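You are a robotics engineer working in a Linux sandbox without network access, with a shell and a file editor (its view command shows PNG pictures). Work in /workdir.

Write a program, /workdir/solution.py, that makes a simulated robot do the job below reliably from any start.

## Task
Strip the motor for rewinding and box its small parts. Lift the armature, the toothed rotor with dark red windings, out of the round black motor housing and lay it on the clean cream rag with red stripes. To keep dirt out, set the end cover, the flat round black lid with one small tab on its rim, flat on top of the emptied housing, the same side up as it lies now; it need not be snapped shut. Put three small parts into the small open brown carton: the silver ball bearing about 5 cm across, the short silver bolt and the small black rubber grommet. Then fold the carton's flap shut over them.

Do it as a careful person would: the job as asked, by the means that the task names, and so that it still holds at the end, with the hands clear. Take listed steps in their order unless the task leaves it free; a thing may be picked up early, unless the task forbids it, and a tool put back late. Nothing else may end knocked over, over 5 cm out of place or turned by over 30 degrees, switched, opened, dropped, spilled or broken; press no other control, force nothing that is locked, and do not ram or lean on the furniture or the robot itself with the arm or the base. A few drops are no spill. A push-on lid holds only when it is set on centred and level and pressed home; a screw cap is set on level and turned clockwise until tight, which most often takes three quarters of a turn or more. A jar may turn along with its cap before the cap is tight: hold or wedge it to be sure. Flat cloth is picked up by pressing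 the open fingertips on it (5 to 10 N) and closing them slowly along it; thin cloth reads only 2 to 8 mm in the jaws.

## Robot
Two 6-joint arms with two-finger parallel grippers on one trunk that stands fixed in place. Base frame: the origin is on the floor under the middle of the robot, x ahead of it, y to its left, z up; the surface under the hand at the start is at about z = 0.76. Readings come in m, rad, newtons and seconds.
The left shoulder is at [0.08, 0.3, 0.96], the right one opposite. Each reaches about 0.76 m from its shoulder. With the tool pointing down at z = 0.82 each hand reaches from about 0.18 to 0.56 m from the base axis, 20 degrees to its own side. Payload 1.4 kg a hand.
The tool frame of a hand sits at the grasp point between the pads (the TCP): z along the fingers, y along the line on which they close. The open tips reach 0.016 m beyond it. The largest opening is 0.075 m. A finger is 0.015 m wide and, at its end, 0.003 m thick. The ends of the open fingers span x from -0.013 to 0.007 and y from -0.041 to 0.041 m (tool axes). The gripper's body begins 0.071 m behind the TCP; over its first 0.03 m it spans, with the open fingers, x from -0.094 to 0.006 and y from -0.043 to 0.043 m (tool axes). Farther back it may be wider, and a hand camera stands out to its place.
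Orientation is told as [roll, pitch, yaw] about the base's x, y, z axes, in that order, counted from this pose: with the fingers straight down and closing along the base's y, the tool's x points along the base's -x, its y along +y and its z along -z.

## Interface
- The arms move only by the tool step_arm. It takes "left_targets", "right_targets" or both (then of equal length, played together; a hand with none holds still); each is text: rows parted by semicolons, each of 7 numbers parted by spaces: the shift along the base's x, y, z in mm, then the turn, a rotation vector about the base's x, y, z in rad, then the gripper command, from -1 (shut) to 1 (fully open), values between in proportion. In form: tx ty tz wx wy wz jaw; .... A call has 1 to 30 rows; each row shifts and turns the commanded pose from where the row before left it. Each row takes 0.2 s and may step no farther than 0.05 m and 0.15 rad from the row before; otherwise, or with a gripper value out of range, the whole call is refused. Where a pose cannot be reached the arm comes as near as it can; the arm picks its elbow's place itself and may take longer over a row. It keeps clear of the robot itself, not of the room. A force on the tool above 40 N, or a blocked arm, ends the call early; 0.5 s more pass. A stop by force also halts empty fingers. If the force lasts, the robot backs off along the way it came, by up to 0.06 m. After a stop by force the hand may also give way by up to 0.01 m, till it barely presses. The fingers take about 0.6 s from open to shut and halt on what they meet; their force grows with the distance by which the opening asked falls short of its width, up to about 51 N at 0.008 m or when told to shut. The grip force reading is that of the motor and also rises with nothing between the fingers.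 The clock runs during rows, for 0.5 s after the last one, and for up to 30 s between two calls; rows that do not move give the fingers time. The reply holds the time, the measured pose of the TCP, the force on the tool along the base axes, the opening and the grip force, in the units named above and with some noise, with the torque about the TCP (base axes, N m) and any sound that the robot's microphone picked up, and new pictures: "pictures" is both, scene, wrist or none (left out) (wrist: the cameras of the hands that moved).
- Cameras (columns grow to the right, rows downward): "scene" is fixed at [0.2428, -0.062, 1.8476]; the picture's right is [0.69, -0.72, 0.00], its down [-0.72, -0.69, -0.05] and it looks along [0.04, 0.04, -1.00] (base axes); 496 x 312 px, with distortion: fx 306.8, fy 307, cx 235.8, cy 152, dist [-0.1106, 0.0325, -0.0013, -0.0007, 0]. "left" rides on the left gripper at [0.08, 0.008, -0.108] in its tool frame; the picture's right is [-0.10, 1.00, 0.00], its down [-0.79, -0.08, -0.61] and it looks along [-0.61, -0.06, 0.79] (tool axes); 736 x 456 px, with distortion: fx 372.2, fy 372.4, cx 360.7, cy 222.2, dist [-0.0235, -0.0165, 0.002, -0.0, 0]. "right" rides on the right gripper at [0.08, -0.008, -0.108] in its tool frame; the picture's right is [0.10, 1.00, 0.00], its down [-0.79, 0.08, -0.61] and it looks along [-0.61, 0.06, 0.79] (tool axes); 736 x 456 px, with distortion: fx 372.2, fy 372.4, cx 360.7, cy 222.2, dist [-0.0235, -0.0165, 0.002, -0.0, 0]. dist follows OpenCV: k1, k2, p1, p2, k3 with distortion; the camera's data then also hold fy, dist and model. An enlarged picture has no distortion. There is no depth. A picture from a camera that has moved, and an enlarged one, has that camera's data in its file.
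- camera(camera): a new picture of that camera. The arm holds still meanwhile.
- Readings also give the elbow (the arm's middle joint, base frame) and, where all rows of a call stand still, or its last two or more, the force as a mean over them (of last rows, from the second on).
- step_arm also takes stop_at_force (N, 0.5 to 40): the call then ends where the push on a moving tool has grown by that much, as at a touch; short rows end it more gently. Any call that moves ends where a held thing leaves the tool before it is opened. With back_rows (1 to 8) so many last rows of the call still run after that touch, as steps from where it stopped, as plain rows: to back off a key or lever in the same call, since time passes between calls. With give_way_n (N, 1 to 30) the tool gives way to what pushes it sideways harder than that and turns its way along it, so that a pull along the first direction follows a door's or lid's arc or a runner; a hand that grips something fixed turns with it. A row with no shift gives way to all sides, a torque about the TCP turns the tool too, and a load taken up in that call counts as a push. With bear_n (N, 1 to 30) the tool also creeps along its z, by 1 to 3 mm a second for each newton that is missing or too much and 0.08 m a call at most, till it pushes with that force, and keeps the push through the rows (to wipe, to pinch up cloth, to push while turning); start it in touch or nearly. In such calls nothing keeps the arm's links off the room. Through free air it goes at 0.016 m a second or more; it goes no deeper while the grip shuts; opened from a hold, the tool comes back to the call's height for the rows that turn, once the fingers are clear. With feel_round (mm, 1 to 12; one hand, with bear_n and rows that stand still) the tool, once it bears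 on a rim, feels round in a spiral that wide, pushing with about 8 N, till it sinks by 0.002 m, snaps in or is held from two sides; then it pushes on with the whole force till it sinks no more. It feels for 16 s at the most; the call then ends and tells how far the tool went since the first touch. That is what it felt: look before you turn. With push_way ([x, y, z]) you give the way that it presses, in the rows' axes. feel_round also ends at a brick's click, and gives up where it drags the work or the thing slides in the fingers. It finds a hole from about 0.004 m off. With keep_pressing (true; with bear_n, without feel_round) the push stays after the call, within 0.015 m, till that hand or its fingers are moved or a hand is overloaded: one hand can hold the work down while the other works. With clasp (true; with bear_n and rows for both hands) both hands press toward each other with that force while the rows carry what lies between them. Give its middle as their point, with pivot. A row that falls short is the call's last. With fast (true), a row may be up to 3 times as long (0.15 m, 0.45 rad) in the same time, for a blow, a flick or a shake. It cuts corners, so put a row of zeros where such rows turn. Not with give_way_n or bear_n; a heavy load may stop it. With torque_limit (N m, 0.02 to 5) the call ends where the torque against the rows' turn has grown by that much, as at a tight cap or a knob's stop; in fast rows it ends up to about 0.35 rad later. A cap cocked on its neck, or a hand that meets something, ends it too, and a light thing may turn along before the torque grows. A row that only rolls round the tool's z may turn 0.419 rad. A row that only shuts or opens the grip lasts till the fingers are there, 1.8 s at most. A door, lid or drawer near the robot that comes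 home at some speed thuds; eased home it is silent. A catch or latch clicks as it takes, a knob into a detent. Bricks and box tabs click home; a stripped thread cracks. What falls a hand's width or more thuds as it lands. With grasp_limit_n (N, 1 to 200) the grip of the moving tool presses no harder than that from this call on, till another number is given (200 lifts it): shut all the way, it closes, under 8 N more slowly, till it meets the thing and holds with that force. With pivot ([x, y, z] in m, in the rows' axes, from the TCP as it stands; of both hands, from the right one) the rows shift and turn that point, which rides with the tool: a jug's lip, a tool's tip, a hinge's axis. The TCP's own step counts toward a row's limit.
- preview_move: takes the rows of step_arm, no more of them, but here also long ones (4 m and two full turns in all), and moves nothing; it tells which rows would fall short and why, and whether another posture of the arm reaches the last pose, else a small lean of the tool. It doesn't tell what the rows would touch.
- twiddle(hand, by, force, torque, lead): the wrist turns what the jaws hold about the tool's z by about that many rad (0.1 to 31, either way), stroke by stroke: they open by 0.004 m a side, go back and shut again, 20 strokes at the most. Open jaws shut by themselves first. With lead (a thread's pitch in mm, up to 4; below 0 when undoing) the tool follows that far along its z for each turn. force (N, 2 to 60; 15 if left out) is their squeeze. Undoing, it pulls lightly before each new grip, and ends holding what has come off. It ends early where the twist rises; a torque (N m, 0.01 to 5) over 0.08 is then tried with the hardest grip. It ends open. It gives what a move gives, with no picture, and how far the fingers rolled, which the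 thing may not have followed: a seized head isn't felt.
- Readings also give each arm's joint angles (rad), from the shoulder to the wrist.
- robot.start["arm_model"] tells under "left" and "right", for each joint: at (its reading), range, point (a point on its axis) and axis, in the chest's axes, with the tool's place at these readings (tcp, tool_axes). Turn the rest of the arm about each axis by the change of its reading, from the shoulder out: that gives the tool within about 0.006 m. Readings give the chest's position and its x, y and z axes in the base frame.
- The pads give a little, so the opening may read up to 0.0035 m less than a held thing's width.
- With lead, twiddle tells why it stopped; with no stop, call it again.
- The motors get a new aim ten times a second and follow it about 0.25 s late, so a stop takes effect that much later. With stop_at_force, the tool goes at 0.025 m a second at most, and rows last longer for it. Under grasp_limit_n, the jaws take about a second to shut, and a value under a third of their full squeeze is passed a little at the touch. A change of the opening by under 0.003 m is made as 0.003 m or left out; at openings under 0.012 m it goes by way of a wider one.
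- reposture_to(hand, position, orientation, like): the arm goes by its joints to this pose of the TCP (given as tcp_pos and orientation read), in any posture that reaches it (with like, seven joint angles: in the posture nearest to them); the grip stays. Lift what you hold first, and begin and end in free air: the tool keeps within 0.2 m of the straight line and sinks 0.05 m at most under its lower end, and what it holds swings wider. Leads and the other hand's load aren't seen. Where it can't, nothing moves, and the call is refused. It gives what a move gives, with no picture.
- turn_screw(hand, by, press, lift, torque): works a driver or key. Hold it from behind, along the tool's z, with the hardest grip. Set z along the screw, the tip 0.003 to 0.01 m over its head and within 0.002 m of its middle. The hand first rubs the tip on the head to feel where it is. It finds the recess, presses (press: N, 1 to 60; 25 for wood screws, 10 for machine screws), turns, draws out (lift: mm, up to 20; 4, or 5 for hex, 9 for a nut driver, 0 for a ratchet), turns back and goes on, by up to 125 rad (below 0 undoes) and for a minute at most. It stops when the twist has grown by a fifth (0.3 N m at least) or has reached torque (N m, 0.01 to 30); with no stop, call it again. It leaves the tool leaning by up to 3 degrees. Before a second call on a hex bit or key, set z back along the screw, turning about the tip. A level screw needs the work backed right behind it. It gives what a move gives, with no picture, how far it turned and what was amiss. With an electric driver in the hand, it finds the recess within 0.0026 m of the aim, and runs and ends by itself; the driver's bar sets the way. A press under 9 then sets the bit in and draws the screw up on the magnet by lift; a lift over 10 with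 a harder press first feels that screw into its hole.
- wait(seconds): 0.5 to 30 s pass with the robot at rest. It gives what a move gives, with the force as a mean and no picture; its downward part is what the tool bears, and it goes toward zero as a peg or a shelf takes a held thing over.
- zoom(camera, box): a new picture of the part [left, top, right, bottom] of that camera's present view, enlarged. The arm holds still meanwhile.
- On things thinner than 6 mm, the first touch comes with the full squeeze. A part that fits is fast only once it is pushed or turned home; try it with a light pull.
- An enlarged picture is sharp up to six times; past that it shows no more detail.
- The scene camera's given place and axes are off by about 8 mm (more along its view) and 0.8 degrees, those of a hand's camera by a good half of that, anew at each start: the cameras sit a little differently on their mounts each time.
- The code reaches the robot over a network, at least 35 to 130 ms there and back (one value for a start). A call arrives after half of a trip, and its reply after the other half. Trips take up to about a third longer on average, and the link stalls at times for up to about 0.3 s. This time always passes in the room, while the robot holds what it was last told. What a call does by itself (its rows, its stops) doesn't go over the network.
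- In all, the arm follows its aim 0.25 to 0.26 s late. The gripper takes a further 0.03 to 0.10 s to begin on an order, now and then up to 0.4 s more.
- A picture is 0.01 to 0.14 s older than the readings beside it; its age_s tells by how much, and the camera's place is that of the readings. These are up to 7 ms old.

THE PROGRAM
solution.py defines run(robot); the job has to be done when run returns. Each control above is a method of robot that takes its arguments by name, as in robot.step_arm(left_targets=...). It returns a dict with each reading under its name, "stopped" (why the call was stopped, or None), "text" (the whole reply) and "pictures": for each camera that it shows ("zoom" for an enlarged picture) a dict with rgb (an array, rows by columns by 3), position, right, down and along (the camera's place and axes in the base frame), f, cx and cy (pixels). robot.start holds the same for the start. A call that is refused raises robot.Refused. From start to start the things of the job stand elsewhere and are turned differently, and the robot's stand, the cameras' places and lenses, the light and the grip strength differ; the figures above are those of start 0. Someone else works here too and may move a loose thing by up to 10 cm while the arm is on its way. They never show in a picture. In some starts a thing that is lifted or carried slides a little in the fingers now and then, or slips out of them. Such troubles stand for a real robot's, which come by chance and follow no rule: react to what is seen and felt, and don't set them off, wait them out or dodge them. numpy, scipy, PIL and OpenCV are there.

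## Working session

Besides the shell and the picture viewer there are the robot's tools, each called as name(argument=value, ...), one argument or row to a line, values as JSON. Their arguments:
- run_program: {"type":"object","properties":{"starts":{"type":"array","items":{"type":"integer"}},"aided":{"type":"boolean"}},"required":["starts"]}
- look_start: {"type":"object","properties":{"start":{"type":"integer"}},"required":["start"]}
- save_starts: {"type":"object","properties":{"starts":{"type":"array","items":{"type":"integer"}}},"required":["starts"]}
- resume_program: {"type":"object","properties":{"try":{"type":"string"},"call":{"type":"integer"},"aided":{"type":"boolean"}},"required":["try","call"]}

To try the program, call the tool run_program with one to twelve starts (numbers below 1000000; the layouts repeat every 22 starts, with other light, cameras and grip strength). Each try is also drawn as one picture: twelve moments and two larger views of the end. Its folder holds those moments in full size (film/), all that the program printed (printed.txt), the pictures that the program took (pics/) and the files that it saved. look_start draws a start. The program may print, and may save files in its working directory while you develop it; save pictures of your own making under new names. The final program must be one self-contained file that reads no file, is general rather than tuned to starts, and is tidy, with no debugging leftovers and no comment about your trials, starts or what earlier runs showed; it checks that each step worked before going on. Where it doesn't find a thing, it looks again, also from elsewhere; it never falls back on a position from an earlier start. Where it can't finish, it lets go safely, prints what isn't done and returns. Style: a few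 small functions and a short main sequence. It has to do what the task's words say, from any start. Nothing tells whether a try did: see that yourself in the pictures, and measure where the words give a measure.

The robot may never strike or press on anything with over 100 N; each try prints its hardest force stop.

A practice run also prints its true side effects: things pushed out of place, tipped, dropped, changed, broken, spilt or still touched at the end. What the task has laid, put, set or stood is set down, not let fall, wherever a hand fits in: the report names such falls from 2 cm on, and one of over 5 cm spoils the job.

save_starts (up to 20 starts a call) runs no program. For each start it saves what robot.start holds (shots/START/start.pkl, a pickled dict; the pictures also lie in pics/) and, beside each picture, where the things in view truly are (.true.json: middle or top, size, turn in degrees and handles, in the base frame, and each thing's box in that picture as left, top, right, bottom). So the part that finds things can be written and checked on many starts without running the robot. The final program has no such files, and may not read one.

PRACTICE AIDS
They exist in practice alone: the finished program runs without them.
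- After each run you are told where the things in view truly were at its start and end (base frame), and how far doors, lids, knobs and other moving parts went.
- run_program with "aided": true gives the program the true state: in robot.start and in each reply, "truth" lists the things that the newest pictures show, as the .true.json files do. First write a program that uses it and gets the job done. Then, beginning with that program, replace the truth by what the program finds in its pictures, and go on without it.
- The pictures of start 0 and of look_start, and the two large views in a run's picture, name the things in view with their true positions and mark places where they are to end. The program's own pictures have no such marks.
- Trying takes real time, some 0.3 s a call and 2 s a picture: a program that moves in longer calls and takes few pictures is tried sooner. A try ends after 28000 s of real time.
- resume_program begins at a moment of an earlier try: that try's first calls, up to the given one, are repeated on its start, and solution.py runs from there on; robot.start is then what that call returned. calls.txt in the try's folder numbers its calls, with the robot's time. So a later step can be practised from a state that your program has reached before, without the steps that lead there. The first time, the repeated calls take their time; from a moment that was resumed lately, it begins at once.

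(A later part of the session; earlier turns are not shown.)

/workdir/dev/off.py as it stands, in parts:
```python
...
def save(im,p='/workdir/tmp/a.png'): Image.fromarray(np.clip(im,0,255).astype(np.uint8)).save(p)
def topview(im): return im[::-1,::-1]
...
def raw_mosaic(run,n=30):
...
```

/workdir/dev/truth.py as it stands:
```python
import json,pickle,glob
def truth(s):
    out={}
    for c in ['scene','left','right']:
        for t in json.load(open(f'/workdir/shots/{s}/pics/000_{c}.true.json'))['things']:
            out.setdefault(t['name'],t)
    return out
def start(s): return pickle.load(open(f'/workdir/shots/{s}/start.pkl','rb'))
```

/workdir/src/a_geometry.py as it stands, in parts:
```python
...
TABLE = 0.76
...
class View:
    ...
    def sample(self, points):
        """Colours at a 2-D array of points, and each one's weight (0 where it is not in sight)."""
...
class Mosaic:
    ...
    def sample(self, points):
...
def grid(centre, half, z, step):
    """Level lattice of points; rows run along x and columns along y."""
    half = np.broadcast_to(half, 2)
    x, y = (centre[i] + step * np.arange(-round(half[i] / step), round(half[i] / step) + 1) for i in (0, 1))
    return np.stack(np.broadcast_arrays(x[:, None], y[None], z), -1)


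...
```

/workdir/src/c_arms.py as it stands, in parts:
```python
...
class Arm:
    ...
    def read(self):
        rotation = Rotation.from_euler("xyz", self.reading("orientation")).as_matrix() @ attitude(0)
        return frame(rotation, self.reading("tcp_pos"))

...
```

```bash
cd /workdir; cat src/b_calibration.py src/c_arms.py
```

```text
# ---------------------------------------------------------------- calibration

BENCH_MIDDLE, BENCH_HALF = np.array([0.5, 0.05, TABLE]), np.array([0.34, 0.62])
FINGERTIPS = np.array([[0.006, -0.039, 0.015], [0.006, 0.039, 0.015]])


class Calibration:
    """What is truly off in the scene camera's pose and in each arm's joints and camera mount."""

    SPREAD = np.concatenate([[0.01] * 3, [0.008] * 3] + 2 * [
        [0.008, 0.012, 0.012, 0.05, 0.03, 0.04], [0.015] * 6, [0.005] * 3, [0.004] * 3])

    def __init__(self, picture):
        self.values = np.zeros(len(self.SPREAD))
        self.whole, self.wood = View(picture), None

    def part(self, side):
        return self.values[6:24] if side == "left" else self.values[24:]

    def scene(self, given):
        return frame(turn(self.values[:3]) @ given[:3, :3], given[:3, 3] + self.values[3:6])

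    def joint_error(self, side, joints):
        return self.part(side)[:6] + self.part(side)[6:12] * gravity_levers(joints)

    def tool(self, side, read):
        joints = joints_for(side, read)
        return tool_pose(side, joints + self.joint_error(side, joints))

    def mount(self, side, read, given):
        """The hand camera's pose in the tool frame."""
        nominal, error = np.linalg.inv(read) @ given, self.part(side)[12:]
        return frame(turn(error[:3]) @ nominal[:3, :3], nominal[:3, 3] + error[3:])

    def place(self, view):
        view.pose = self.tool(view.side, view.read) @ self.mount(view.side, view.read, view.given)
        return view

    def misfit(self, scene, views):
        """Millimetres by which the hand cameras' sight lines miss the matched spots of the table."""
        eye, parts = self.scene(scene), []
        for view in views:
            rays = view.scene_rays @ eye[:3, :3].T
            spots = eye[:3, 3] + rays * (TABLE - eye[2, 3]) / rays[:, 2:]
            parts.append(sight_gap(apply(np.linalg.inv(self.place(view).pose), spots), view.own_rays))
        return np.concatenate(parts)

    def fit(self, scene, views, tips):
        def residuals(scaled):
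            self.values = scaled * self.SPREAD
            misfit = self.misfit(scene, views)
            parts = [scaled, np.sign(misfit) * np.sqrt(np.sqrt(1 + (misfit / 0.8) ** 2) - 1)]
            for side, (view, rays) in tips.items():
                mount = self.mount(side, view.read, view.given)
                parts.append(sight_gap(apply(np.linalg.inv(mount), FINGERTIPS), rays) / 0.2)
            return np.concatenate(parts)
        self.values = least_squares(residuals, self.values / self.SPREAD, max_nfev=40, ftol=1e-4).x * self.SPREAD
        return np.median(np.abs(self.misfit(scene, views)))


def sight_gap(points, rays):
    return 1000 * (points - rays * points[:, 2:] / rays[:, 2:])[:, :2].ravel()


def grain(colours, weights):
    """Fine texture, freed of shading and contrast."""
    gray = np.log(colours.mean(2) + 8)
    band = blur(gray, 1) - blur(gray, 4)
    return band / (np.sqrt(blur(band ** 2, 5)) + 0.008) * cv2.erode((weights > 0).astype(np.uint8), np.ones((7, 7)))


def match_table(view, mosaic, chart, reach):
    """Pair a few spots of a hand picture with the same spots on the scene camera's chart of the table."""
    points, bare, chart_grain = chart
    step = points[1, 0, 0] - points[0, 0, 0]
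    half, search = 16, int(reach / step)
    colours, weights = view.sample(points)
    weights = weights * (np.linalg.norm(points - view.pose[:3, 3], axis=2) < 0.48)
    texture, edge = grain(colours, weights), half + search
    seen = cv2.blur(((weights > 0) & (colours.mean(2) > 40)).astype(np.float32), (2 * half + 7,) * 2) > 0.93
    padded, own, found = np.pad(chart_grain, edge), [], []
    for i, j in np.argwhere((seen & bare)[half:-half:12, half:-half:12]) * 12 + half:
        scores = cv2.matchTemplate(padded[i:i + 2 * edge + 1, j:j + 2 * edge + 1],
                                   texture[i - half:i + half + 1, j - half:j + half + 1], cv2.TM_CCOEFF_NORMED)
        score, place = peak(scores)
        if place is not None and score > 0.3:
            own.append(points[i, j, :2] / step)
            found.append(own[-1] + place - search)
    if len(own) < 20:
        return False
    warp, agree = cv2.findHomography(np.array(own), np.array(found), cv2.RANSAC, 1.2)
    if warp is None or agree.sum() < max(20, 0.25 * len(own)):
        return False
    own = np.array(own, np.float32)[agree.ravel() > 0]
    own = cv2.kmeans(own, 8, None, (cv2.TERM_CRITERIA_MAX_ITER, 10, 0), 1, cv2.KMEANS_PP_CENTERS)[2]
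    found = cv2.perspectiveTransform(own[None], warp)[0]
    view.own_rays, view.scene_rays = (apply(np.linalg.inv(pose), np.column_stack([spots * step, [TABLE] * 8]))
                                      for pose, spots in ((view.pose, own), (mosaic.pose, found)))
    return True


def table_chart(mosaic, step, bare_only):
    """Points of the table, which of them to match, and their texture."""
    points = grid(BENCH_MIDDLE, BENCH_HALF, TABLE, step)
    colours, weights = mosaic.sample(points)
    tint = blur(colours, 0.002 / step) / mosaic.wood + 1e-3
    bare = (tint.min(2) > 0.4) & (tint[..., 0] / tint[..., 2] < 1.17)
    return points, (blur(bare, 0.008 / step) > 0.97) | (not bare_only), grain(colours, weights)


def wood_colour(source):
    colours, weights = source.sample(grid(BENCH_MIDDLE, BENCH_HALF, TABLE, 0.004))
    seen = colours[weights > 0] if weights.any() else np.full((1, 3), 200.0)
    low, high = np.percentile(seen.sum(1), [60, 90])
    return np.median(seen[(seen.sum(1) >= low) & (seen.sum(1) <= high)], 0)


def hand_outline(views):
    """The hand is what stays dark in all its camera's pictures."""
    bright = np.percentile([view.rgb.mean(2) for view in views], 85, axis=0)
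    return bright, bright < 0.5 * np.median(bright[:bright.shape[0] // 3])


def fingertip_rays(view, bright):
    pixels = []
    for u, v in view.project(apply(view.read, FINGERTIPS)):
        left, top = int(u) - 40, int(v) - 40
        window = cv2.resize(bright[top:top + 80, left:left + 80].astype(np.float32), None, fx=4, fy=4)
        dark = (window < np.percentile(window, [2, 60]).mean()).astype(np.uint8)
        _, labels, stats, _ = cv2.connectedComponentsWithStats(dark)
        rows, columns = np.nonzero(labels == 1 + stats[1:, cv2.CC_STAT_AREA].argmax())
        pixels.append((np.array([columns[rows < rows.min() + 12].mean() + 0.5, rows.min()]) / 4 - 0.5) + [left, top])
    return view.rays(pixels)


# ---------------------------------------------------------------- arms

FULL_OPENING, CRUISE = 0.075, 0.945
FRICTION = np.array([0.003, 0.011, 0.005, 0.004, 0.003, 0.0035])
DEAD_BAND = 0.0012


def reachable(side, pose):
    joints = joints_for(side, pose)
    return bool((joints > JOINT_LOW).all() and (joints < JOINT_HIGH).all())


def polar_pose(side, swivel, radius, z, yaw=0.0, tilt=0.0):
    """A pose by its bearing from the shoulder; angles are mirrored for the right arm."""
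    swivel, yaw = swivel * SIDES[side], yaw * SIDES[side]
    return at_height(frame(attitude(swivel + yaw, tilt), arm_base(side) + radius * heading(swivel)), z)


def steps_for(a, b, step, angle):
    """Shares of the way from a to b, eased at both ends."""
    count = max(np.linalg.norm(b[:3, 3] - a[:3, 3]) / step, np.linalg.norm(turn_between(a, b)) / angle, 1e-3)
    shares = np.linspace(0, 1, int(np.ceil(1.25 * count)) + 1)[1:]
    return shares - 0.25 * np.sin(2 * np.pi * shares) / (2 * np.pi)


class Arm:
    """One arm, moved by its true (calibrated) pose."""

    def __init__(self, robot, side, calibration):
        self.robot, self.side, self.calibration = robot, side, calibration
        self.reply, self.width = robot.start, FULL_OPENING
        self.aim, self.goal = self.read(), self.pose()
        self.trim, self.way = np.zeros(6), np.zeros(6)
        self.outline = None

    def reading(self, name):
        return self.reply[f"{self.side}_{name}"]

    def read(self):
        rotation = Rotation.from_euler("xyz", self.reading("orientation")).as_matrix() @ attitude(0)
        return frame(rotation, self.reading("tcp_pos"))

    def pose(self):
        return self.calibration.tool(self.side, self.read())

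    def aim_for(self, joints):
        """What to command for true joint angles: ahead by the friction, the way each joint is going."""
        read = joints - self.calibration.joint_error(self.side, joints)
        read = joints - self.calibration.joint_error(self.side, read)
        return tool_pose(self.side, read + self.trim + self.way * FRICTION)

    def play(self, aims, **options):
        """Send the rows that lead through these aims; returns why the arm stopped early, if it did."""
        rows = []
        for aim in aims:
            shift, rotation = aim[:3, 3] - self.aim[:3, 3], turn_between(self.aim, aim)
            count = int(max(np.linalg.norm(shift) / 0.049, np.linalg.norm(rotation) / 0.149)) + 1
            numbers = [*shift * 1000 / count, *rotation / count, np.clip(2 * self.width / FULL_OPENING - 1, -1, 1)]
            rows += [" ".join(f"{number:.5f}" for number in numbers)] * count
            self.aim = aim
        for first in range(0, len(rows), 30):
            self.reply = self.robot.step_arm(**{f"{self.side}_targets": ";".join(rows[first:first + 30])}, **options)
            if self.reply["stopped"] or "out of reach" in self.reply["text"]:
                self.aim, self.goal, self.trim, self.way = self.read(), self.pose(), np.zeros(6), np.zeros(6)
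                return self.reply["stopped"] or "out of reach"
        return None

    def follow(self, poses, **options):
        joints, aims = joints_for(self.side, self.pose()), []
        for pose in poses:
            wanted = joints_for(self.side, pose)
            moves = np.abs(wanted - joints) > DEAD_BAND
            self.way, joints = np.where(moves, np.sign(wanted - joints), self.way), np.where(moves, wanted, joints)
            aims.append(self.aim_for(wanted))
        self.goal = poses[-1]
        return self.play(aims, **options)

    def line(self, goal, step=0.015, **options):
        start, shift, rotation = self.goal, goal[:3, 3] - self.goal[:3, 3], turn_between(self.goal, goal)
        return self.follow([frame(turn(share * rotation) @ start[:3, :3], start[:3, 3] + share * shift)
                            for share in steps_for(start, goal, step, 5 * step)], **options)

    def swing(self, goal, step=0.035):
        """Move by the joints, but no lower than the straight way."""
        start, a, b = self.goal, joints_for(self.side, self.goal), joints_for(self.side, goal)
        path = []
        for share in steps_for(start, goal, step, 3.5 * step):
            pose = tool_pose(self.side, a + share * (b - a))
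            path.append(at_height(pose, max(pose[2, 3], start[2, 3] + share * (goal[2, 3] - start[2, 3]))))
        return self.follow(path)

    def learn(self):
        """Take the present miss, in free air, into the trim; a small overshoot needs none."""
        error = joints_for(self.side, self.goal) - joints_for(self.side, self.pose())
        short = 0.75 * error * (np.abs(error) > DEAD_BAND)
        beyond = error - np.clip(error, -0.005, 0.005)
        self.trim = np.clip(self.trim + np.where(error * self.way >= 0, short, beyond), -0.1, 0.1)

    def miss(self):
        pose = self.pose()
        return max(np.linalg.norm(pose[:3, 3] - self.goal[:3, 3]), np.linalg.norm(turn_between(pose, self.goal)) / 12)

    def settle(self, tolerance=0.0013, rounds=5):
        for _ in range(rounds):
            if self.miss() < tolerance:
                break
            self.learn()
            if self.follow([self.goal]):
                break

    def jaws(self, width, **options):
        self.width = width
        self.play([self.aim] * 3, **options)
        return self.reading("opening")

    def look(self):
        self.play([self.aim], pictures="wrist")
        view = View(self.reply["pictures"][self.side])
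        view.side, view.read = self.side, self.read()
        view.wood = wood_colour(self.calibration.place(view))
        return view

    def park(self):
        self.swing(polar_pose(self.side, 1.4, 0.3, 0.98, tilt=0.1))


def survey(robot, calibration, middle=BENCH_MIDDLE, half=BENCH_HALF, magnify=4):
    """Enlarged scene pictures that cover a stretch of the table."""
    whole = calibration.whole
    whole.pose = calibration.scene(whole.given)
    size = np.array(whole.free.shape[::-1])
    pixels = np.concatenate([whole.project(grid(middle, half, z, 0.01)).reshape(-1, 2) for z in (TABLE, middle[2])])
    pixels = pixels[((pixels > 0) & (pixels < size)).all(1)]
    if not len(pixels):
        return Mosaic([whole], calibration.wood)
    tile, low, high = size // magnify, pixels.min(0), pixels.max(0)
    counts = np.ceil((high - low - tile) / (0.85 * tile)).clip(0).astype(int) + 1
    lefts, tops = (np.linspace(low[i], high[i] - tile[i], counts[i]) if counts[i] > 1
                   else [(low[i] + high[i] - tile[i]) / 2] for i in (0, 1))
    views = []
    for corner in (np.clip([left, top], 0, size - tile).astype(int) for left in lefts for top in tops):
        if ((pixels > corner + 0.05 * tile) & (pixels < corner + 0.95 * tile)).all(1).any():
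            view = View(robot.zoom(camera="scene", box=[*map(int, corner), *map(int, corner + tile)])["pictures"]["zoom"])
            view.pose = whole.pose
            views.append(view)
    return Mosaic(views or [whole], calibration.wood)


SIGHTINGS = [(0.3, 0.30, 0.0, 0.0), (0.0, 0.40, -1.2, 0.1), (-0.7, 0.38, -1.2, 0.1), (-0.8, 0.32, 0.2, 0.3),
             (-0.6, 0.50, 0.0, 0.4), (-0.3, 0.27, 0.0, 0.0), (-0.4, 0.36, 1.3, 0.2), (-0.2, 0.42, 0.9, 0.1),
             (-0.05, 0.30, -0.5, 0.35)]


def calibrate(robot, arms, calibration):
    """Let each hand camera see the table from several poses and match that to the scene camera's view."""
    for arm in arms:
        arm.line(at_height(arm.goal, 0.96))
        arm.park()
    mosaic, views, tips = survey(robot, calibration), [], {}
    calibration.wood = mosaic.wood = wood_colour(mosaic)
    for arm in arms:
        own = []
        for swivel, radius, yaw, tilt in SIGHTINGS:
            arm.swing(polar_pose(arm.side, swivel, radius, 0.95, yaw, tilt))
            own.append(arm.look())
        arm.park()
        bright, arm.outline = hand_outline(own)
        tips[arm.side] = own[0], fingertip_rays(own[0], bright)
        for view in own:
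            view.free = 1 - cv2.dilate(arm.outline.astype(np.uint8), np.ones((5, 5)))
        views += own
    for step, reach, bare_only in ((0.002, 0.07, False), (0.001, 0.006, True)):
        chart = table_chart(mosaic, step, bare_only)
        matched = [view for view in views if match_table(view, mosaic, chart, reach)]
        if min(sum(view.side == side for view in matched) for side in SIDES) < 4:
            raise Trouble("the hand cameras' pictures could not be matched to the table")
        misfit = calibration.fit(calibration.whole.given, matched, tips)
        for view in mosaic.views:
            view.pose = mosaic.pose = calibration.scene(calibration.whole.given)
        for view in views:
            calibration.place(view)
    dbg('calibrated', len(matched), misfit, np.degrees(calibration.part('left')[:12]), np.degrees(calibration.part('right')[:12]), calibration.part('left')[15:] * 1000, calibration.part('right')[15:] * 1000)
    for arm in arms:
        arm.goal = calibration.tool(arm.side, arm.aim)
    return mosaic
```

```bash
cd /workdir; cat src/d_finding.py; cat dev/mk.sh 2>/dev/null || cat mk.sh; cat dev/dbg.py dev/off.py
```

```text
# ---------------------------------------------------------------- finding things

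Found = namedtuple("Found", "score place yaw")
NOTHING = Found(0.0, np.zeros(3), 0.0)
WORK_MIDDLE, WORK_HALF = np.array([0.42, 0.1, 0.875]), np.array([0.24, 0.52])


def within(distance, limit):
    """Soft-edged mask, in millimetres."""
    return np.clip(0.5 + (limit - distance) / 1.5, 0, 1)


def box(u, v, length, width):
    """Distance from a rectangle's outline, below zero inside."""
    return np.maximum(abs(u) - length / 2, abs(v) - width / 2)


def turns(step, span=360, about=0.0):
    return about + np.radians(np.arange(-span / 2, span / 2, step))


def only(where, template):
    return np.where(where, template, np.nan)


def darkness(tint):
    return np.clip((0.62 - tint.mean(2)) / 0.3, 0, 1)


def redness(tint):
    return np.clip((tint[..., 0] - tint[..., 1]) / (tint.mean(2) + 0.1), 0, 0.4) / 0.4


def specks(tint):
    light = np.log(tint.mean(2) + 0.1)
    return np.clip(light - blur(light, 4), -0.1, 0.5) / 0.3


def warmth(tint):
    return blur((tint[..., 0] - tint[..., 2]) / (tint.mean(2) + 0.1), 1)


def brownness(tint):
    return np.clip(warmth(tint) / 0.2, 0, 1)


def edges(tint):
    slopes = np.gradient(blur(np.log(tint.mean(2) + 0.1), 0.8))
    return np.clip(np.hypot(*slopes) / 0.06, 0, 1)


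def metal(tint):
    """Glinting, and colder in colour than what lies around."""
    colder = blur(warmth(tint), 10) - warmth(tint)
    return (blur(edges(tint), 1) + np.clip(colder / 0.07, 0, 1)) / 2 * (1 - blur(darkness(tint), 2))


def correlate(image, seen, template):
    """Normalised correlation that leaves out what is not in sight, and is low on faint things."""
    def total(values, kernel):
        return cv2.filter2D(values.astype(np.float32), -1, kernel.astype(np.float32), borderType=cv2.BORDER_CONSTANT)
    mask, template, image = np.isfinite(template), np.nan_to_num(template), image * seen
    count = np.maximum(total(seen, mask), 1)
    a, b = total(image, mask) / count, total(seen, template) / count
    own, other = total(image ** 2, mask) / count - a * a, total(seen, template ** 2) / count - b * b
    spread = template[mask].var()
    scores = (total(image, template) / count - a * b) / np.sqrt((own.clip(0) + 0.1 * spread) * other.clip(spread))
    return scores * np.clip(count / mask.sum() / 0.65, 0, 1)


def match(source, middle, half, z, step, size, paint, yaws=(0.0,), count=1):
    """Best places and turns at which a painted pattern fits the source's view of the plane at height z."""
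    points = grid(middle, np.add(half, size), z, step)
    colours, weights = source.sample(points)
    tint, seen = colours / source.wood, weights > 0
    offsets, images, layers = grid((0, 0), size, 0, step) * 1000, {}, []
    for yaw in yaws:
        u, v, _ = np.moveaxis(offsets @ turn(UP * yaw), -1, 0)
        parts = []
        for feature, template in paint(u, v):
            if feature not in images:
                images[feature] = feature(tint)
            parts.append(correlate(images[feature], seen, template))
        layers.append(np.mean(parts, 0))
    edge, found = round(size / step), []
    scores, which = (f(layers, 0)[edge:-edge, edge:-edge] for f in (np.max, np.argmax))
    for _ in range(count):
        score, cell = peak(scores)
        i, j = np.unravel_index(scores.argmax(), scores.shape)
        if cell is not None:
            found.append(Found(float(score), points[edge, edge] + step * np.append(cell, 0), yaws[which[i, j]]))
        scores[max(i - edge, 0):i + edge + 1, max(j - edge, 0):j + edge + 1] = -1
    return found


def best(candidates):
    return max(candidates, key=lambda found: found.score, default=NOTHING)


def upright(source, place, radius, height, border):
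    """Painter of a dark upright cylinder as the source sees it, on the plane through its middle."""
    sight = 1000 * (source.pose[:3, 3] - place)

    def paint(u, v):
        shares = [rise / (sight[2] - rise) for rise in np.linspace(-height / 2, height / 2, 9)]
        distance = np.min([np.hypot(u + share * sight[0], v + share * sight[1]) - radius * (1 + share)
                           for share in shares], 0)
        return [(darkness, only((distance < border) & (distance > -2 * border), within(distance, 0)))]
    return paint


def dark_cylinders(source, middle, half, radius, height, count, lift=0.0):
    z = TABLE + lift + height / 2000
    rough = match(source, middle, half, z, 0.002, radius / 1000 + 0.012,
                  lambda u, v: [(darkness, only(np.hypot(u, v) < radius + 11, within(np.hypot(u, v), radius + 2)))],
                  count=count)
    return [fine for found in rough for fine in match(
        source, found.place, 0.014, z, 0.001, (radius + height / 2 + 8) / 1000, upright(source, found.place, radius, height, 5))]


def find_armature(source, middle, half):
    def paint(u, v):
        r = np.hypot(u, v)
        return [(redness, only((r > 20) & (r < 40), within(r, 31)))]
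    return best(match(source, middle, half, 0.797, 0.001, 0.04, paint))


def find_housing(source, middle, half):
    return best(dark_cylinders(source, middle, half, 48, 46, 3))


def find_grommet(source, middle, half):
    return best(dark_cylinders(source, middle, half, 12, 22, 6))


def find_bearing(source, middle, half):
    def paint(u, v):
        r = np.hypot(u, v)
        return [(darkness, only(r < 27, within(abs(r - 18.2), 3)))]
    return best(match(source, middle, half, 0.775, 0.001, 0.027, paint))


def find_cover(source, middle, half, lift=0.0):
    """The cover's axis by its four screws, with the yaw toward its tab."""
    def screws(u, v):
        gap = np.hypot(np.maximum(abs(u), abs(v)) - 36.5, np.minimum(abs(u), abs(v)))
        return [(specks, only(gap < 6, within(gap, 1.7)))]

    def tab(u, v):
        return [(darkness, only((np.hypot(u, v) > 58) & (box(u - 64, v, 28, 38) < 0), within(box(u - 60, v, 24, 21), 0)))]
    found = []
    for disc in dark_cylinders(source, middle, half, 47, 29, 4, lift):
        top = best(match(source, disc.place, 0.006, TABLE + lift + 0.029, 0.0007, 0.044, screws, turns(1.5, 90)))
        if top.score:
            side = best(match(source, top.place, 0.007, TABLE + lift + 0.016, 0.001, 0.082, tab, turns(90, about=top.yaw)))
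            found.append(Found(min(disc.score, top.score, side.score + 0.1), top.place, side.yaw))
    return best(found)


def find_bolt(source, middle, half):
    """The yaw runs from the head to the tip."""
    def blob(u, v):
        r = np.hypot(u, v)
        return [(metal, only((r < 6) | (abs(r - 15) < 4), within(r, 8)))]

    def shape(u, v):
        outline = np.minimum(box(u + 6.5, v, 6, 11), box(u, v, 19, 7))
        return [(metal, only(outline < 8, within(outline, 0.5)))]
    return best(fine for rough in match(source, middle, half, 0.765, 0.001, 0.02, blob, count=6)
                for fine in match(source, rough.place, 0.006, 0.765, 0.001, 0.02, shape, turns(10)))


def find_rag(source, middle, half):
    def paint(u, v):
        return [(redness, only((abs(abs(v) - 70) < 22) & (abs(u) < 115), within(box(u, abs(v) - 70, 187, 12), 0)))]
    return best(match(source, middle, half, 0.762, 0.003, 0.15, paint, turns(5, 180)))


def find_carton(source, middle, half):
    """The middle of the carton's mouth; the flap lies to the left of the yaw."""
    def blob(u, v):
        return [(brownness, only(np.hypot(u, v) < 100, within(np.hypot(u, v), 55)))]

    def shape(u, v):
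        rim, flap = box(u, v, 107, 82), box(u, v - 67, 101, 49)
        return [(specks, only((rim > -8) & (rim < 1.5), within(abs(rim), 1.7))),
                (brownness, only((rim < 0) | (flap < 0), within(rim, 0))),
                (edges, only((flap < 5) & (flap > -14) & (v > 48), within(abs(flap), 2)))]
    rough = best(found for spot in match(source, middle, half, 0.875, 0.005, 0.1, blob, count=3)
                 for found in match(source, spot.place, 0.045, 0.875, 0.002, 0.11, shape, turns(5)))
    if not rough.score:
        return NOTHING
    return best(match(source, rough.place, 0.006, 0.875, 0.001, 0.11, shape, turns(0.5, 8, rough.yaw)))
#!/bin/bash
cd /workdir; cat src/[a-d]_*.py dev/dbg.py "$@" > solution.py; python3 -c "import ast;ast.parse(open('solution.py').read())"

import pickle
np.set_printoptions(precision=2, suppress=True, linewidth=200)
def dbg(*a): print(*a)
def state(arm, tag=''):
    p = arm.pose()
    print(tag, arm.side, 't', arm.reply['clock'], 'pos', p[:3, 3] * 1000, 'err', (p[:3, 3] - arm.goal[:3, 3]) * 1000, np.degrees(turn_between(arm.goal, p)), 'F', arm.reading('force'), 'open', arm.reading('opening'), arm.reading('grip_force'), arm.reply['stopped'], [l for l in arm.reply['text'].split('\n') if 'sound' in l or 'hear' in l])
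def truths(robot):
    return {t['name']: t for t in robot.camera(camera='scene')['truth']}
def show(robot, *names):
    t = truths(robot)
    for n in names: print('   TRUTH', n, {k: v for k, v in t.get(n, {}).items() if k in ('centre', 'yaw', 'tilt', 'now', 'foot_top_z')})
    return t
def zoom_at(arm, X, w=120):
    v = arm.look(); u, y = v.project(np.array(X, float)); h = w * 456 / 736
    u = np.clip(u, w, 736 - w); y = np.clip(y, h, 456 - h)
    arm.robot.zoom(camera=arm.side, box=[int(u - w), int(y - h), int(u + w), int(y + h)])
class Spy:
    def __init__(s, r): s.r, s.n = r, 0
    def __getattr__(s, k):
        a = getattr(s.r, k)
        if k in ('start', 'Refused'): return a
        def f(**kw):
            s.n += 1; return a(**kw)
        return f
def checkpoint(robot, arms, **extra):
    cal = arms[0].calibration
    st = dict(n=robot.n, cal=dict(values=cal.values, wood=cal.wood, whole=cal.whole.__dict__), arms=[{k: v for k, v in a.__dict__.items() if k not in ('robot', 'calibration', 'reply')} for a in arms], extra=extra)
    pickle.dump(st, open(f'ck_{robot.n}.pkl', 'wb')); print('CHECKPOINT', robot.n, list(extra))
def boot(robot, resume=None):
    robot = Spy(robot)
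    if resume is None:
        cal = Calibration(robot.start['pictures']['scene']); arms = [Arm(robot, s, cal) for s in SIDES]
        calibrate(robot, arms, cal); checkpoint(robot, arms); return robot, cal, arms, {}
    st = pickle.load(open('/workdir/runs/' + resume, 'rb')); robot.n = st['n']
    cal = Calibration.__new__(Calibration); cal.__dict__.update(st['cal']); w = View.__new__(View); w.__dict__.update(cal.whole); cal.whole = w
    arms = []
    for d in st['arms']:
        a = Arm.__new__(Arm); a.__dict__.update(d, robot=robot, calibration=cal, reply=robot.start); arms.append(a)
    return robot, cal, arms, st['extra']
def back(pose, d): return shifted(pose, -d * pose[:3, 2])
def ease(arm, goal, gap=0.012, step=0.012):
    d = arm.goal[:3, 3] - goal[:3, 3]; n = np.linalg.norm(d)
    if n > gap + 0.004: arm.line(shifted(goal, d / n * gap), step); arm.settle(0.002)
    arm.learn(); arm.line(goal, 0.004); state(arm, 'eased')
def flap(robot, tag=''):
    t = truths(robot); k = t.get('small open carton', {})
    print('   FLAP', tag, t.get('carton flap', {}).get('now'), k.get('centre'), k.get('yaw'), k.get('tilt'))
import sys,json,glob,pickle,numpy as np,cv2
from PIL import Image
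src=''.join(open(f).read() for f in sorted(glob.glob('/workdir/src/[a-z]_*.py')))
exec(src+open('/workdir/dev/dbg.py').read(),globals())
def load(p):
    p=p[:-4] if p.endswith('.png') else p
    d=json.load(open(p+'.json')); d['rgb']=np.array(Image.open(p+'.png').convert('RGB')); return View(d)
def save(im,p='/workdir/tmp/a.png'): Image.fromarray(np.clip(im,0,255).astype(np.uint8)).save(p)
def topview(im): return im[::-1,::-1]
def unpack(d):
    v=View.__new__(View); v.__dict__.update(d); v.free=np.ones(v.rgb.shape[:2],np.uint8); return v
def data(run):
    D=pickle.load(open(f'/workdir/runs/{run}/data.pkl','rb'))
    D['mosaic']=Mosaic([unpack(d) for d in D['mosaic']],None)
    L=[]
    for n,side,read,d in D['looks']:
        v=unpack(d); v.side,v.read,v.name=side,read,n; L.append(v)
    D['looks']=L
    return D
sys.path.insert(0,'/workdir/dev'); from mont import mont
def wood_of(s):
    return wood_colour(s)
_data=data
def data(run):
    D=_data(run)
    for s in [D['mosaic']]+D['looks']: s.wood=wood_of(s)
    return D
from truth import truth
def raw_mosaic(run,n=30):
    fs=sorted(glob.glob(f'/workdir/runs/{run}/pics/*_zoom.png')); vs=[]; last=None
    p0=json.load(open(f'/workdir/runs/{run}/pics/000_scene.json'))['position']
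    for f in fs:
        k=int(f.split('/')[-1][:3])
        if last is not None and k>last+1: break
        v=load(f)
        if np.allclose(v.given[:3,3],p0,atol=1e-3): vs.append(v); last=k
    m=Mosaic(vs,None); m.wood=wood_colour(m); return m
```

```bash
cd /workdir; cat dev/e8.py; echo ------; cat dev/e10.py; echo ------; cat dev/e9.py; echo; cat dev/truth.py dev/tf.py; cat shots/0/pics/000_scene.true.json 2>/dev/null | head -c 5000; ls shots/0 shots/0/pics
```

```text
def run(robot):
    robot, cal, (L, R), X = boot(robot); arms = L, R
    m = survey(robot, cal); T = truths(robot)
    a = find_armature(m, BENCH_MIDDLE, BENCH_HALF); off = a.place - T['motor armature']['centre']; off[2] = 0
    R.swing(frame(attitude(1.0, 0.9), [0.36, -0.02, 0.95]))
    L.jaws(0.05)
    g = frame(attitude(0), [*a.place[:2], 0.805 + 0.016])
    L.swing(at_height(g, 0.94)); L.line(back(g, 0.06)); v = L.look(); b = find_armature(v, a.place, 0.02); h = find_housing(v, a.place, 0.02); print(a, b, h)
    g = frame(attitude(0), [*h.place[:2], 0.805 + 0.016]); ease(L, g); zoom_at(L, g[:3, 3]); zoom_at(R, a.place + [0, 0, 0.03], 70)
    L.jaws(0); state(L, 'grip')
    for dz in (0.015, 0.035, 0.07):
        L.line(shifted(g, UP * dz), 0.005); state(L, 'lift'); show(robot, 'motor armature', 'motor housing'); L.learn()
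    L.line(shifted(g, UP * 0.12)); L.settle(); state(L, 'up'); show(robot, 'motor armature'); print(L.trim * 1000)
    zoom_at(R, a.place + [0, 0, 0.12], 80); zoom_at(R, a.place, 80); L.look()
    checkpoint(robot, arms, g=g, off=off, h=h.place)
    rag = np.array(T['clean cream rag']['centre']) + off
    p = frame(attitude(0), [rag[0], rag[1], g[2, 3] - 0.001])
    L.swing(at_height(p, 0.94)); ease(L, p); show(robot, 'motor armature')
    for k in (3, 6, 9):
        L.line(shifted(p, -UP * 0.001 * k)); state(L, 'down'); show(robot, 'motor armature')
    L.jaws(0.05); state(L, 'open'); show(robot, 'motor armature'); L.trim *= 0; L.line(at_height(p, 0.94)); show(robot, 'motor armature'); zoom_at(L, rag + [0, 0, 0.03])
    checkpoint(robot, arms, off=off)
    c = T['motor end cover']; d = np.radians(c['yaw'] + 90); mid = np.array(c['centre']) - 0.0115 * heading(d) + off
    s = find_screws(m, mid, 0.01, 0.789); print(s, mid); mid = s.place; d = d + (s.yaw - d + np.pi / 4) % (np.pi / 2) - np.pi / 4
    L.jaws(0.042)
    g = at_height(frame(attitude(d, 0.2), mid + 0.062 * heading(d)), 0.767 + 0.016)
    print(reachable('left', g), joints_for('left', g))
    L.swing(back(g, 0.13)); L.line(shifted(g, UP * 0.04)); ease(L, g); zoom_at(L, g[:3, 3]); zoom_at(R, g[:3, 3], 90)
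    L.jaws(0); state(L, 'grip'); show(robot, 'motor end cover')
    L.line(shifted(g, UP * 0.08), 0.008); L.settle(); state(L, 'lift'); show(robot, 'motor end cover'); zoom_at(R, mid + [0, 0, 0.08], 120); print(L.trim * 1000)
    robot.wait(seconds=5); show(robot, 'motor end cover')
    hh = find_housing(survey(robot, cal, h.place, 0.08), h.place, 0.02); print(hh)
    if hh.score < 0.5: hh = h
    checkpoint(robot, arms, g=g, mid=mid, h=hh.place)
    p = shifted(g, np.array([*(hh.place - mid)[:2], 0.046]))
    L.line(shifted(p, UP * 0.03)); ease(L, p); show(robot, 'motor end cover')
    L.line(shifted(p, -UP * 0.003), 0.004); state(L, 'down'); show(robot, 'motor end cover')
    L.jaws(0.04); show(robot, 'motor end cover'); L.trim *= 0; L.line(shifted(p, UP * 0.06)); show(robot, 'motor end cover', 'motor housing'); zoom_at(R, a.place + [0, 0, 0.02], 80)
    L.line(back(L.goal, 0.05)); L.park(); R.park(); checkpoint(robot, arms, off=off)
    print(' ' * 1200)
------
def run(robot):
    robot, cal, (L, R), X = boot(robot, '017_start0/ck_169.pkl'); arms = L, R
    m = survey(robot, cal, WORK_MIDDLE, WORK_HALF); k = find_carton(m, WORK_MIDDLE, WORK_HALF); print(k)
    u, v = heading(k.yaw), heading(k.yaw + np.pi / 2)
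    def tips(Rm, p): return frame(Rm, np.array(p) - 0.016 * Rm[:, 2])
    def pick(f, name, Rm, z, width, side=0.0, force=20):
        a = f(m, WORK_MIDDLE, WORK_HALF); R.jaws(width)
        g = tips(Rm, np.append(a.place[:2], z) + side * Rm[:, 1]); print(name, a, joints_for('right', back(g, 0.08)))
        R.swing(back(g, 0.16)); R.line(back(g, 0.07)); b = f(R.look(), a.place, 0.02); print(b)
        g = tips(Rm, np.append(b.place[:2], z) + side * Rm[:, 1]); ease(R, g); zoom_at(R, g[:3, 3])
        R.jaws(0, grasp_limit_n=force); state(R, 'grip'); show(robot, name); R.line(back(g, 0.05)); R.line(back(g, 0.17)); state(R, 'up'); zoom_at(R, R.goal[:3, 3])
    def put(name, z, tilt, along, across, release):
        Rm = attitude(k.yaw, tilt); p = tips(Rm, np.append(k.place[:2], z) + along * u + across * v)
        print(joints_for('right', p), joints_for('right', at_height(p, 0.93)))
        R.swing(at_height(p, 0.94)); R.settle(); R.look(); ease(R, p); show(robot, name); flap(robot)
        R.jaws(release); state(R, 'open'); R.look(); R.line(at_height(p, 0.94)); show(robot, name); flap(robot); R.look()
    pick(find_grommet, 'rubber grommet', attitude(1.1, 0.15), 0.771, 0.045); put('rubber grommet', 0.865, 0.15, 0.0, 0, 0.034)
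    pick(find_bolt, 'short bolt', attitude(1.5, 0.35), 0.7635, 0.035); put('short bolt', 0.805, 0.2, -0.02, 0, 0.018)
    pick(find_bearing, 'old bearing', attitude(1.1, 0.6), 0.767, 0.03, -0.019, 40); put('old bearing', 0.815, 0.3, -0.012, -0.009, 0.024)
    R.park(); checkpoint(robot, arms)
    print(' ' * 1200)
------
def run(robot):
    robot, cal, (L, R), X = boot(robot, '019_start0/ck_266.pkl'); arms = L, R
    k = find_carton(survey(robot, cal, WORK_MIDDLE, WORK_HALF), WORK_MIDDLE, WORK_HALF); print(k)
    u, v = heading(k.yaw), heading(k.yaw + np.pi / 2); hinge = k.place + 0.0425 * v + UP * 0.001
    def pose(a, rho=0.04, along=-0.03, bank=-1.1):
        a = np.radians(a); Rm = attitude(k.yaw + np.pi / 2, 0, bank)
        return frame(Rm, hinge + along * u + rho * (np.cos(a) * v + np.sin(a) * UP) - 0.016 * Rm[:, 2])
    print([joints_for('right', pose(a)) for a in (-25, 90, 180)])
    R.jaws(0); p0 = pose(-30, along=-0.08)
    R.swing(at_height(p0, 0.95)); R.line(p0); R.settle(); R.line(pose(-30), 0.008); R.settle(); state(R); flap(robot); R.look()
    def arc(a, b): R.follow([pose(x) for x in np.linspace(a, b, int(abs(b - a) / 8) + 2)[1:]]); state(R, f'arc {b}'); flap(robot)
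    arc(-30, 20); arc(20, 50); arc(50, 10); robot.wait(seconds=2); flap(robot, 'back'); arc(10, 90); R.look(); arc(90, 130); arc(130, 90); robot.wait(seconds=2); flap(robot, 'back')
    arc(90, 160); arc(160, 175); arc(175, 185); arc(185, 195); R.look(); arc(195, 120)
    for s in (0.5, 3, 10): robot.wait(seconds=s); flap(robot, 'wait')
    R.line(at_height(R.goal, 0.96)); R.park(); flap(robot); survey(robot, cal, k.place, 0.06)
    print(' ' * 1200)

import json,pickle,glob
def truth(s):
    out={}
    for c in ['scene','left','right']:
        for t in json.load(open(f'/workdir/shots/{s}/pics/000_{c}.true.json'))['things']:
            out.setdefault(t['name'],t)
    return out
def start(s): return pickle.load(open(f'/workdir/shots/{s}/start.pkl','rb'))
exec(open('/workdir/dev/off.py').read())
import time
F={'motor armature':find_armature,'old bearing':find_bearing,'rubber grommet':find_grommet,'motor end cover':find_cover,'short bolt':find_bolt,'clean cream rag':find_rag,'small open carton':find_carton}
names=[n for n in F if any(k in n for k in sys.argv[1].split(','))]
for name in names:
  for run in sys.argv[2:]:
    import os
    D=data(run) if os.path.exists(f'runs/{run}/data.pkl') else dict(mosaic=raw_mosaic(run),looks=[])
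    T=truth(int(run.split('start')[1])); m=D['mosaic']; t=time.time(); a=F[name](m,WORK_MIDDLE,WORK_HALF)
    c=np.array(T[name]['centre']) if name in T else a.place
    print(name[-8:],run[4:],'%.2f'%a.score,(a.place-c)[:2]*1000,'yaw %.0f'%np.degrees(a.yaw),T.get(name,{}).get('yaw'),'%.1fs'%(time.time()-t),end=' | ')
    for v in D['looks']:
        if v.name==name or (name=='motor end cover' and 'grommet' in v.name):
            b=F[name](v,a.place,0.03); print(v.side[0],'%.2f'%b.score,(b.place-a.place)[:2]*1000,'%.0f'%np.degrees(b.yaw),end='; ')
    print()
{"time_s": 0.0, "things": [{"name": "motor armature", "centre": [0.43, 0.23, 0.797], "size": [0.08, 0.08, 0.066], "yaw": -90.0, "tilt": 0, "foot_top_z": [0.764, 0.83], "box": [202, 62, 225, 84]}, {"name": "clean cream rag", "centre": [0.373, 0.438, 0.761], "corners": [[0.473, 0.345, 0.762], [0.465, 0.542, 0.761], [0.266, 0.535, 0.761], [0.275, 0.338, 0.761]], "top_z": 0.763, "own_corners": [[0.266, 0.535, 0.761], [0.275, 0.338, 0.761], [0.473, 0.345, 0.762], [0.465, 0.542, 0.761]], "lies_open": 1.0, "box": [132, 36, 192, 87]}, {"name": "motor end cover", "centre": [0.471, 0.05, 0.774], "size": [0.097, 0.12, 0.029], "yaw": -90.0, "tilt": 0, "foot_top_z": [0.76, 0.789], "box": [242, 86, 272, 116]}, {"name": "motor housing", "centre": [0.43, 0.224, 0.783], "size": [0.108, 0.113, 0.046], "yaw": -90.0, "tilt": 0, "foot_top_z": [0.76, 0.806], "box": [197, 59, 228, 89]}, {"name": "old bearing", "centre": [0.323, 0.235, 0.767], "size": [0.052, 0.052, 0.015], "yaw": 167.0, "tilt": 0, "foot_top_z": [0.76, 0.775], "box": [185, 89, 200, 104]}, {"name": "small open carton", "centre": [0.336, -0.17, 0.817], "size": [0.11, 0.085, 0.115], "yaw": 10.0, "tilt": 0, "foot_top_z": [0.76, 0.875], "box": [260, 148, 303, 192]}, {"name": "rubber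 grommet", "centre": [0.238, 0.114, 0.771], "size": [0.026, 0.026, 0.022], "yaw": -132.0, "tilt": 0, "foot_top_z": [0.76, 0.782], "box": [197, 133, 204, 140]}, {"name": "short bolt", "centre": [0.324, 0.165, 0.764], "size": [0.018, 0.011, 0.009], "yaw": -77.0, "tilt": 8, "foot_top_z": [0.758, 0.77]}, {"name": "carton flap", "centre": [0.325, -0.104, 0.881], "moves": "turns", "axis": [0.99, 0.17, 0.0], "pivot": [0.329, -0.128, 0.876], "now": 11.7, "shut_open": [180.0, 0.0], "box": [251, 141, 280, 176]}, {"name": "air-con compressor", "centre": [0.622, 0.345, 0.833], "size": [0.108, 0.139, 0.14], "yaw": -90.0, "tilt": 0, "foot_top_z": [0.763, 0.903], "box": [208, -8, 249, 35]}, {"name": "small pry bar", "centre": [0.675, 0.291, 0.767], "size": [0.246, 0.016, 0.009], "yaw": 4.0, "tilt": 0, "foot_top_z": [0.763, 0.772], "box": [225, -8, 269, 43]}, {"name": "grey screwdriver", "centre": [0.648, 0.061, 0.776], "size": [0.178, 0.03, 0.026], "yaw": -13.0, "tilt": 0, "foot_top_z": [0.763, 0.789], "box": [267, 48, 310, 78]}, {"name": "extension bar", "centre": [0.648, 0.101, 0.768], "size": [0.077, 0.013, 0.011], "yaw": -22.0, "tilt": 2, "foot_top_z": [0.761, 0.775], "box": [270, 51, 290, 62]}, {"name": "small spanner", "centre": [0.71, 0.238, 0.765], "size": [0.079, 0.019, 0.004], "yaw": -30.0, "tilt": 0, "foot_top_z": [0.763, 0.767], "box": [253, 16, 274, 25]}, {"name": "small hex key", "centre": [0.715, 0.215, 0.766], "size": [0.099, 0.024, 0.005], "yaw": -92.0, "tilt": 14, "foot_top_z": [0.758, 0.774], "box": [258, 13, 278, 35]}, {"name": "medium hex key", "centre": [0.679, 0.151, 0.766], "size": [0.09, 0.025, 0.006], "yaw": -160.0, "tilt": 0, "foot_top_z": [0.763, 0.769], "box": [272, 29, 282, 53]}]}shots/0:
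pics
start.pkl

shots/0/pics:
000_left.json
000_left.png
000_left.true.json
000_right.json
000_right.png
000_right.true.json
000_scene.json
000_scene.png
000_scene.true.json
```

View /workdir/start0/pics/000_scene.png

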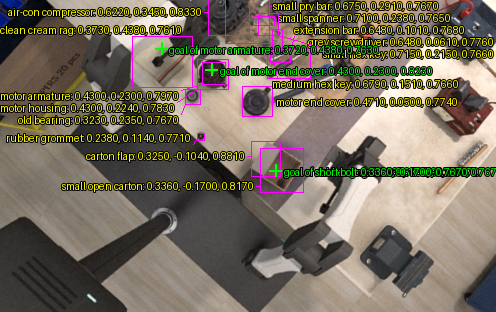

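```bash
cd /workdir; cat > tmp/l.py <<'E'
exec(open('/workdir/dev/off.py').read())
for s in range(22):
    T={}
    for k in (s,s+22):
        if k<40:
            for n,t in truth(k).items(): T.setdefault(n,t)
    def c(n,y=False):
        if n not in T: return '   ?   '
        return '%4d,%4d'%tuple(np.array(T[n]['centre'][:2])*1000)+(' y%4d'%T[n]['yaw'] if y else '')
    fl=T.get('carton flap'); k=T.get('small open carton')
    fd=np.degrees(np.arctan2(*(np.array(fl['centre'])-k['centre'])[1::-1])) if fl and k else np.nan
    print('%2d'%s,'arm',c('motor armature'),'cov',c('motor end cover',1),'brg',c('old bearing'),'blt',c('short bolt',1),'grm',c('rubber grommet'),'crt',c('small open carton'),'flap %4.0f'%fd, fl and fl['now'])
E
python3 tmp/l.py
cat > tmp/v.py <<'E'
exec(open('/workdir/dev/off.py').read())
ims=[]
for r in ('008_start3','008_start6','008_start8'):
    m=raw_mosaic(r); c,w=m.sample(grid([0.46,0.08],[0.3,0.5],TABLE,0.0012)); ims.append(topview(c))
save(np.concatenate(ims[:2],0))
E
python3 tmp/v.py
```

```text
 0 arm  430, 230 cov  471,  50 y -90 brg  323, 235 blt  324, 165 y -77 grm  238, 114 crt  336,-170 flap   99 11.7
 1 arm  480, 180 cov  521,   0 y -90 brg  321, 185 blt  394,  71 y 155 grm  395,   9 crt  324,-103 flap -169 11.7
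 2 arm  480, 230 cov  461,   4 y 180 brg  333, 287 blt    ?    grm  380,  10 crt  402,-218 flap   95 11.7
 3 arm  430, 180 cov  471,   0 y -90 brg  286, 226 blt    ?    grm  279, -74 crt  368,-240 flap  -44 11.7
 4 arm  530, 230 cov  571,  50 y -90 brg  397, 284 blt  381, 197 y -26 grm  521, 133 crt  380,-122 flap -145 11.7
 5 arm  480, 230 cov  455,  65 y -10 brg  308, 238 blt  386, 262 y  59 grm  284,  44 crt  339,-125 flap  -44 11.7
 6 arm  480, 230 cov  438,  54 y-171 brg  371, 208 blt  447, 140 y  -1 grm  314,  87 crt  420,-124 flap   -3 11.7
 7 arm  430, 230 cov  471,  50 y -90 brg  257, 299 blt    ?    grm  287, 112 crt  388,-130 flap -115 11.7
 8 arm  430, 230 cov  471,  50 y -90 brg  263, 215 blt  313,  95 y -57 grm  369, 103 crt  319,-186 flap  156 11.7
 9 arm  480, 230 cov  521,  50 y -90 brg  298, 201 blt  369, 175 y-111 grm  306,  14 crt  411,-139 flap    5 11.7
10 arm  480, 230 cov  521,  50 y -90 brg  311, 164 blt    ?    grm  372, 131 crt  356, -98 flap -148 11.7
11 arm  430, 230 cov  396,  51 y  -3 brg  321, 297 blt    ?    grm  299, 113 crt  381,-108 flap -148 11.7
12 arm  430, 230 cov  418,  65 y   3 brg  254, 282 blt  327, 164 y -80 grm  245,  87 crt  396,-222 flap -102 11.2
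13 arm  430, 230 cov  373,  -8 y-109 brg  314, 237 blt    ?    grm  384, 119 crt  276,-165 flap   87 11.7
14 arm  430, 180 cov  388,  -7 y 161 brg  285, 142 blt    ?    grm  365,  92 crt  403,-233 flap  -91 8.0
15 arm  430, 230 cov  471,  50 y -90 brg  306, 235 blt  431, 147 y -48 grm  257, 165 crt  307,-104 flap  -88 11.7
16 arm  430, 230 cov  398,  71 y -14 brg  325, 234 blt  345, 181 y -58 grm  253,  -7 crt  328,-137 flap   65 11.7
17 arm  430, 230 cov  471,  50 y -90 brg  263, 241 blt    ?    grm  350,   4 crt  371,-160 flap  152 11.7
18 arm  480, 230 cov  521,  50 y -90 brg  363, 264 blt  476, 121 y  28 grm  421,   2 crt  461,-190 flap   18 11.7
19 arm  430, 230 cov  471,  50 y -90 brg  242, 234 blt  344, 264 y   1 grm  317,  -5 crt  284,-173 flap   60 11.7
20 arm  430, 230 cov  416,  58 y  -3 brg  243, 177 blt    ?    grm  260,  61 crt  280, -92 flap -107 11.7
21 arm  430, 180 cov  471,   0 y -90 brg  314, 189 blt  330, 122 y -43 grm  322,  64 crt  292,-163 flap   71 11.7
```

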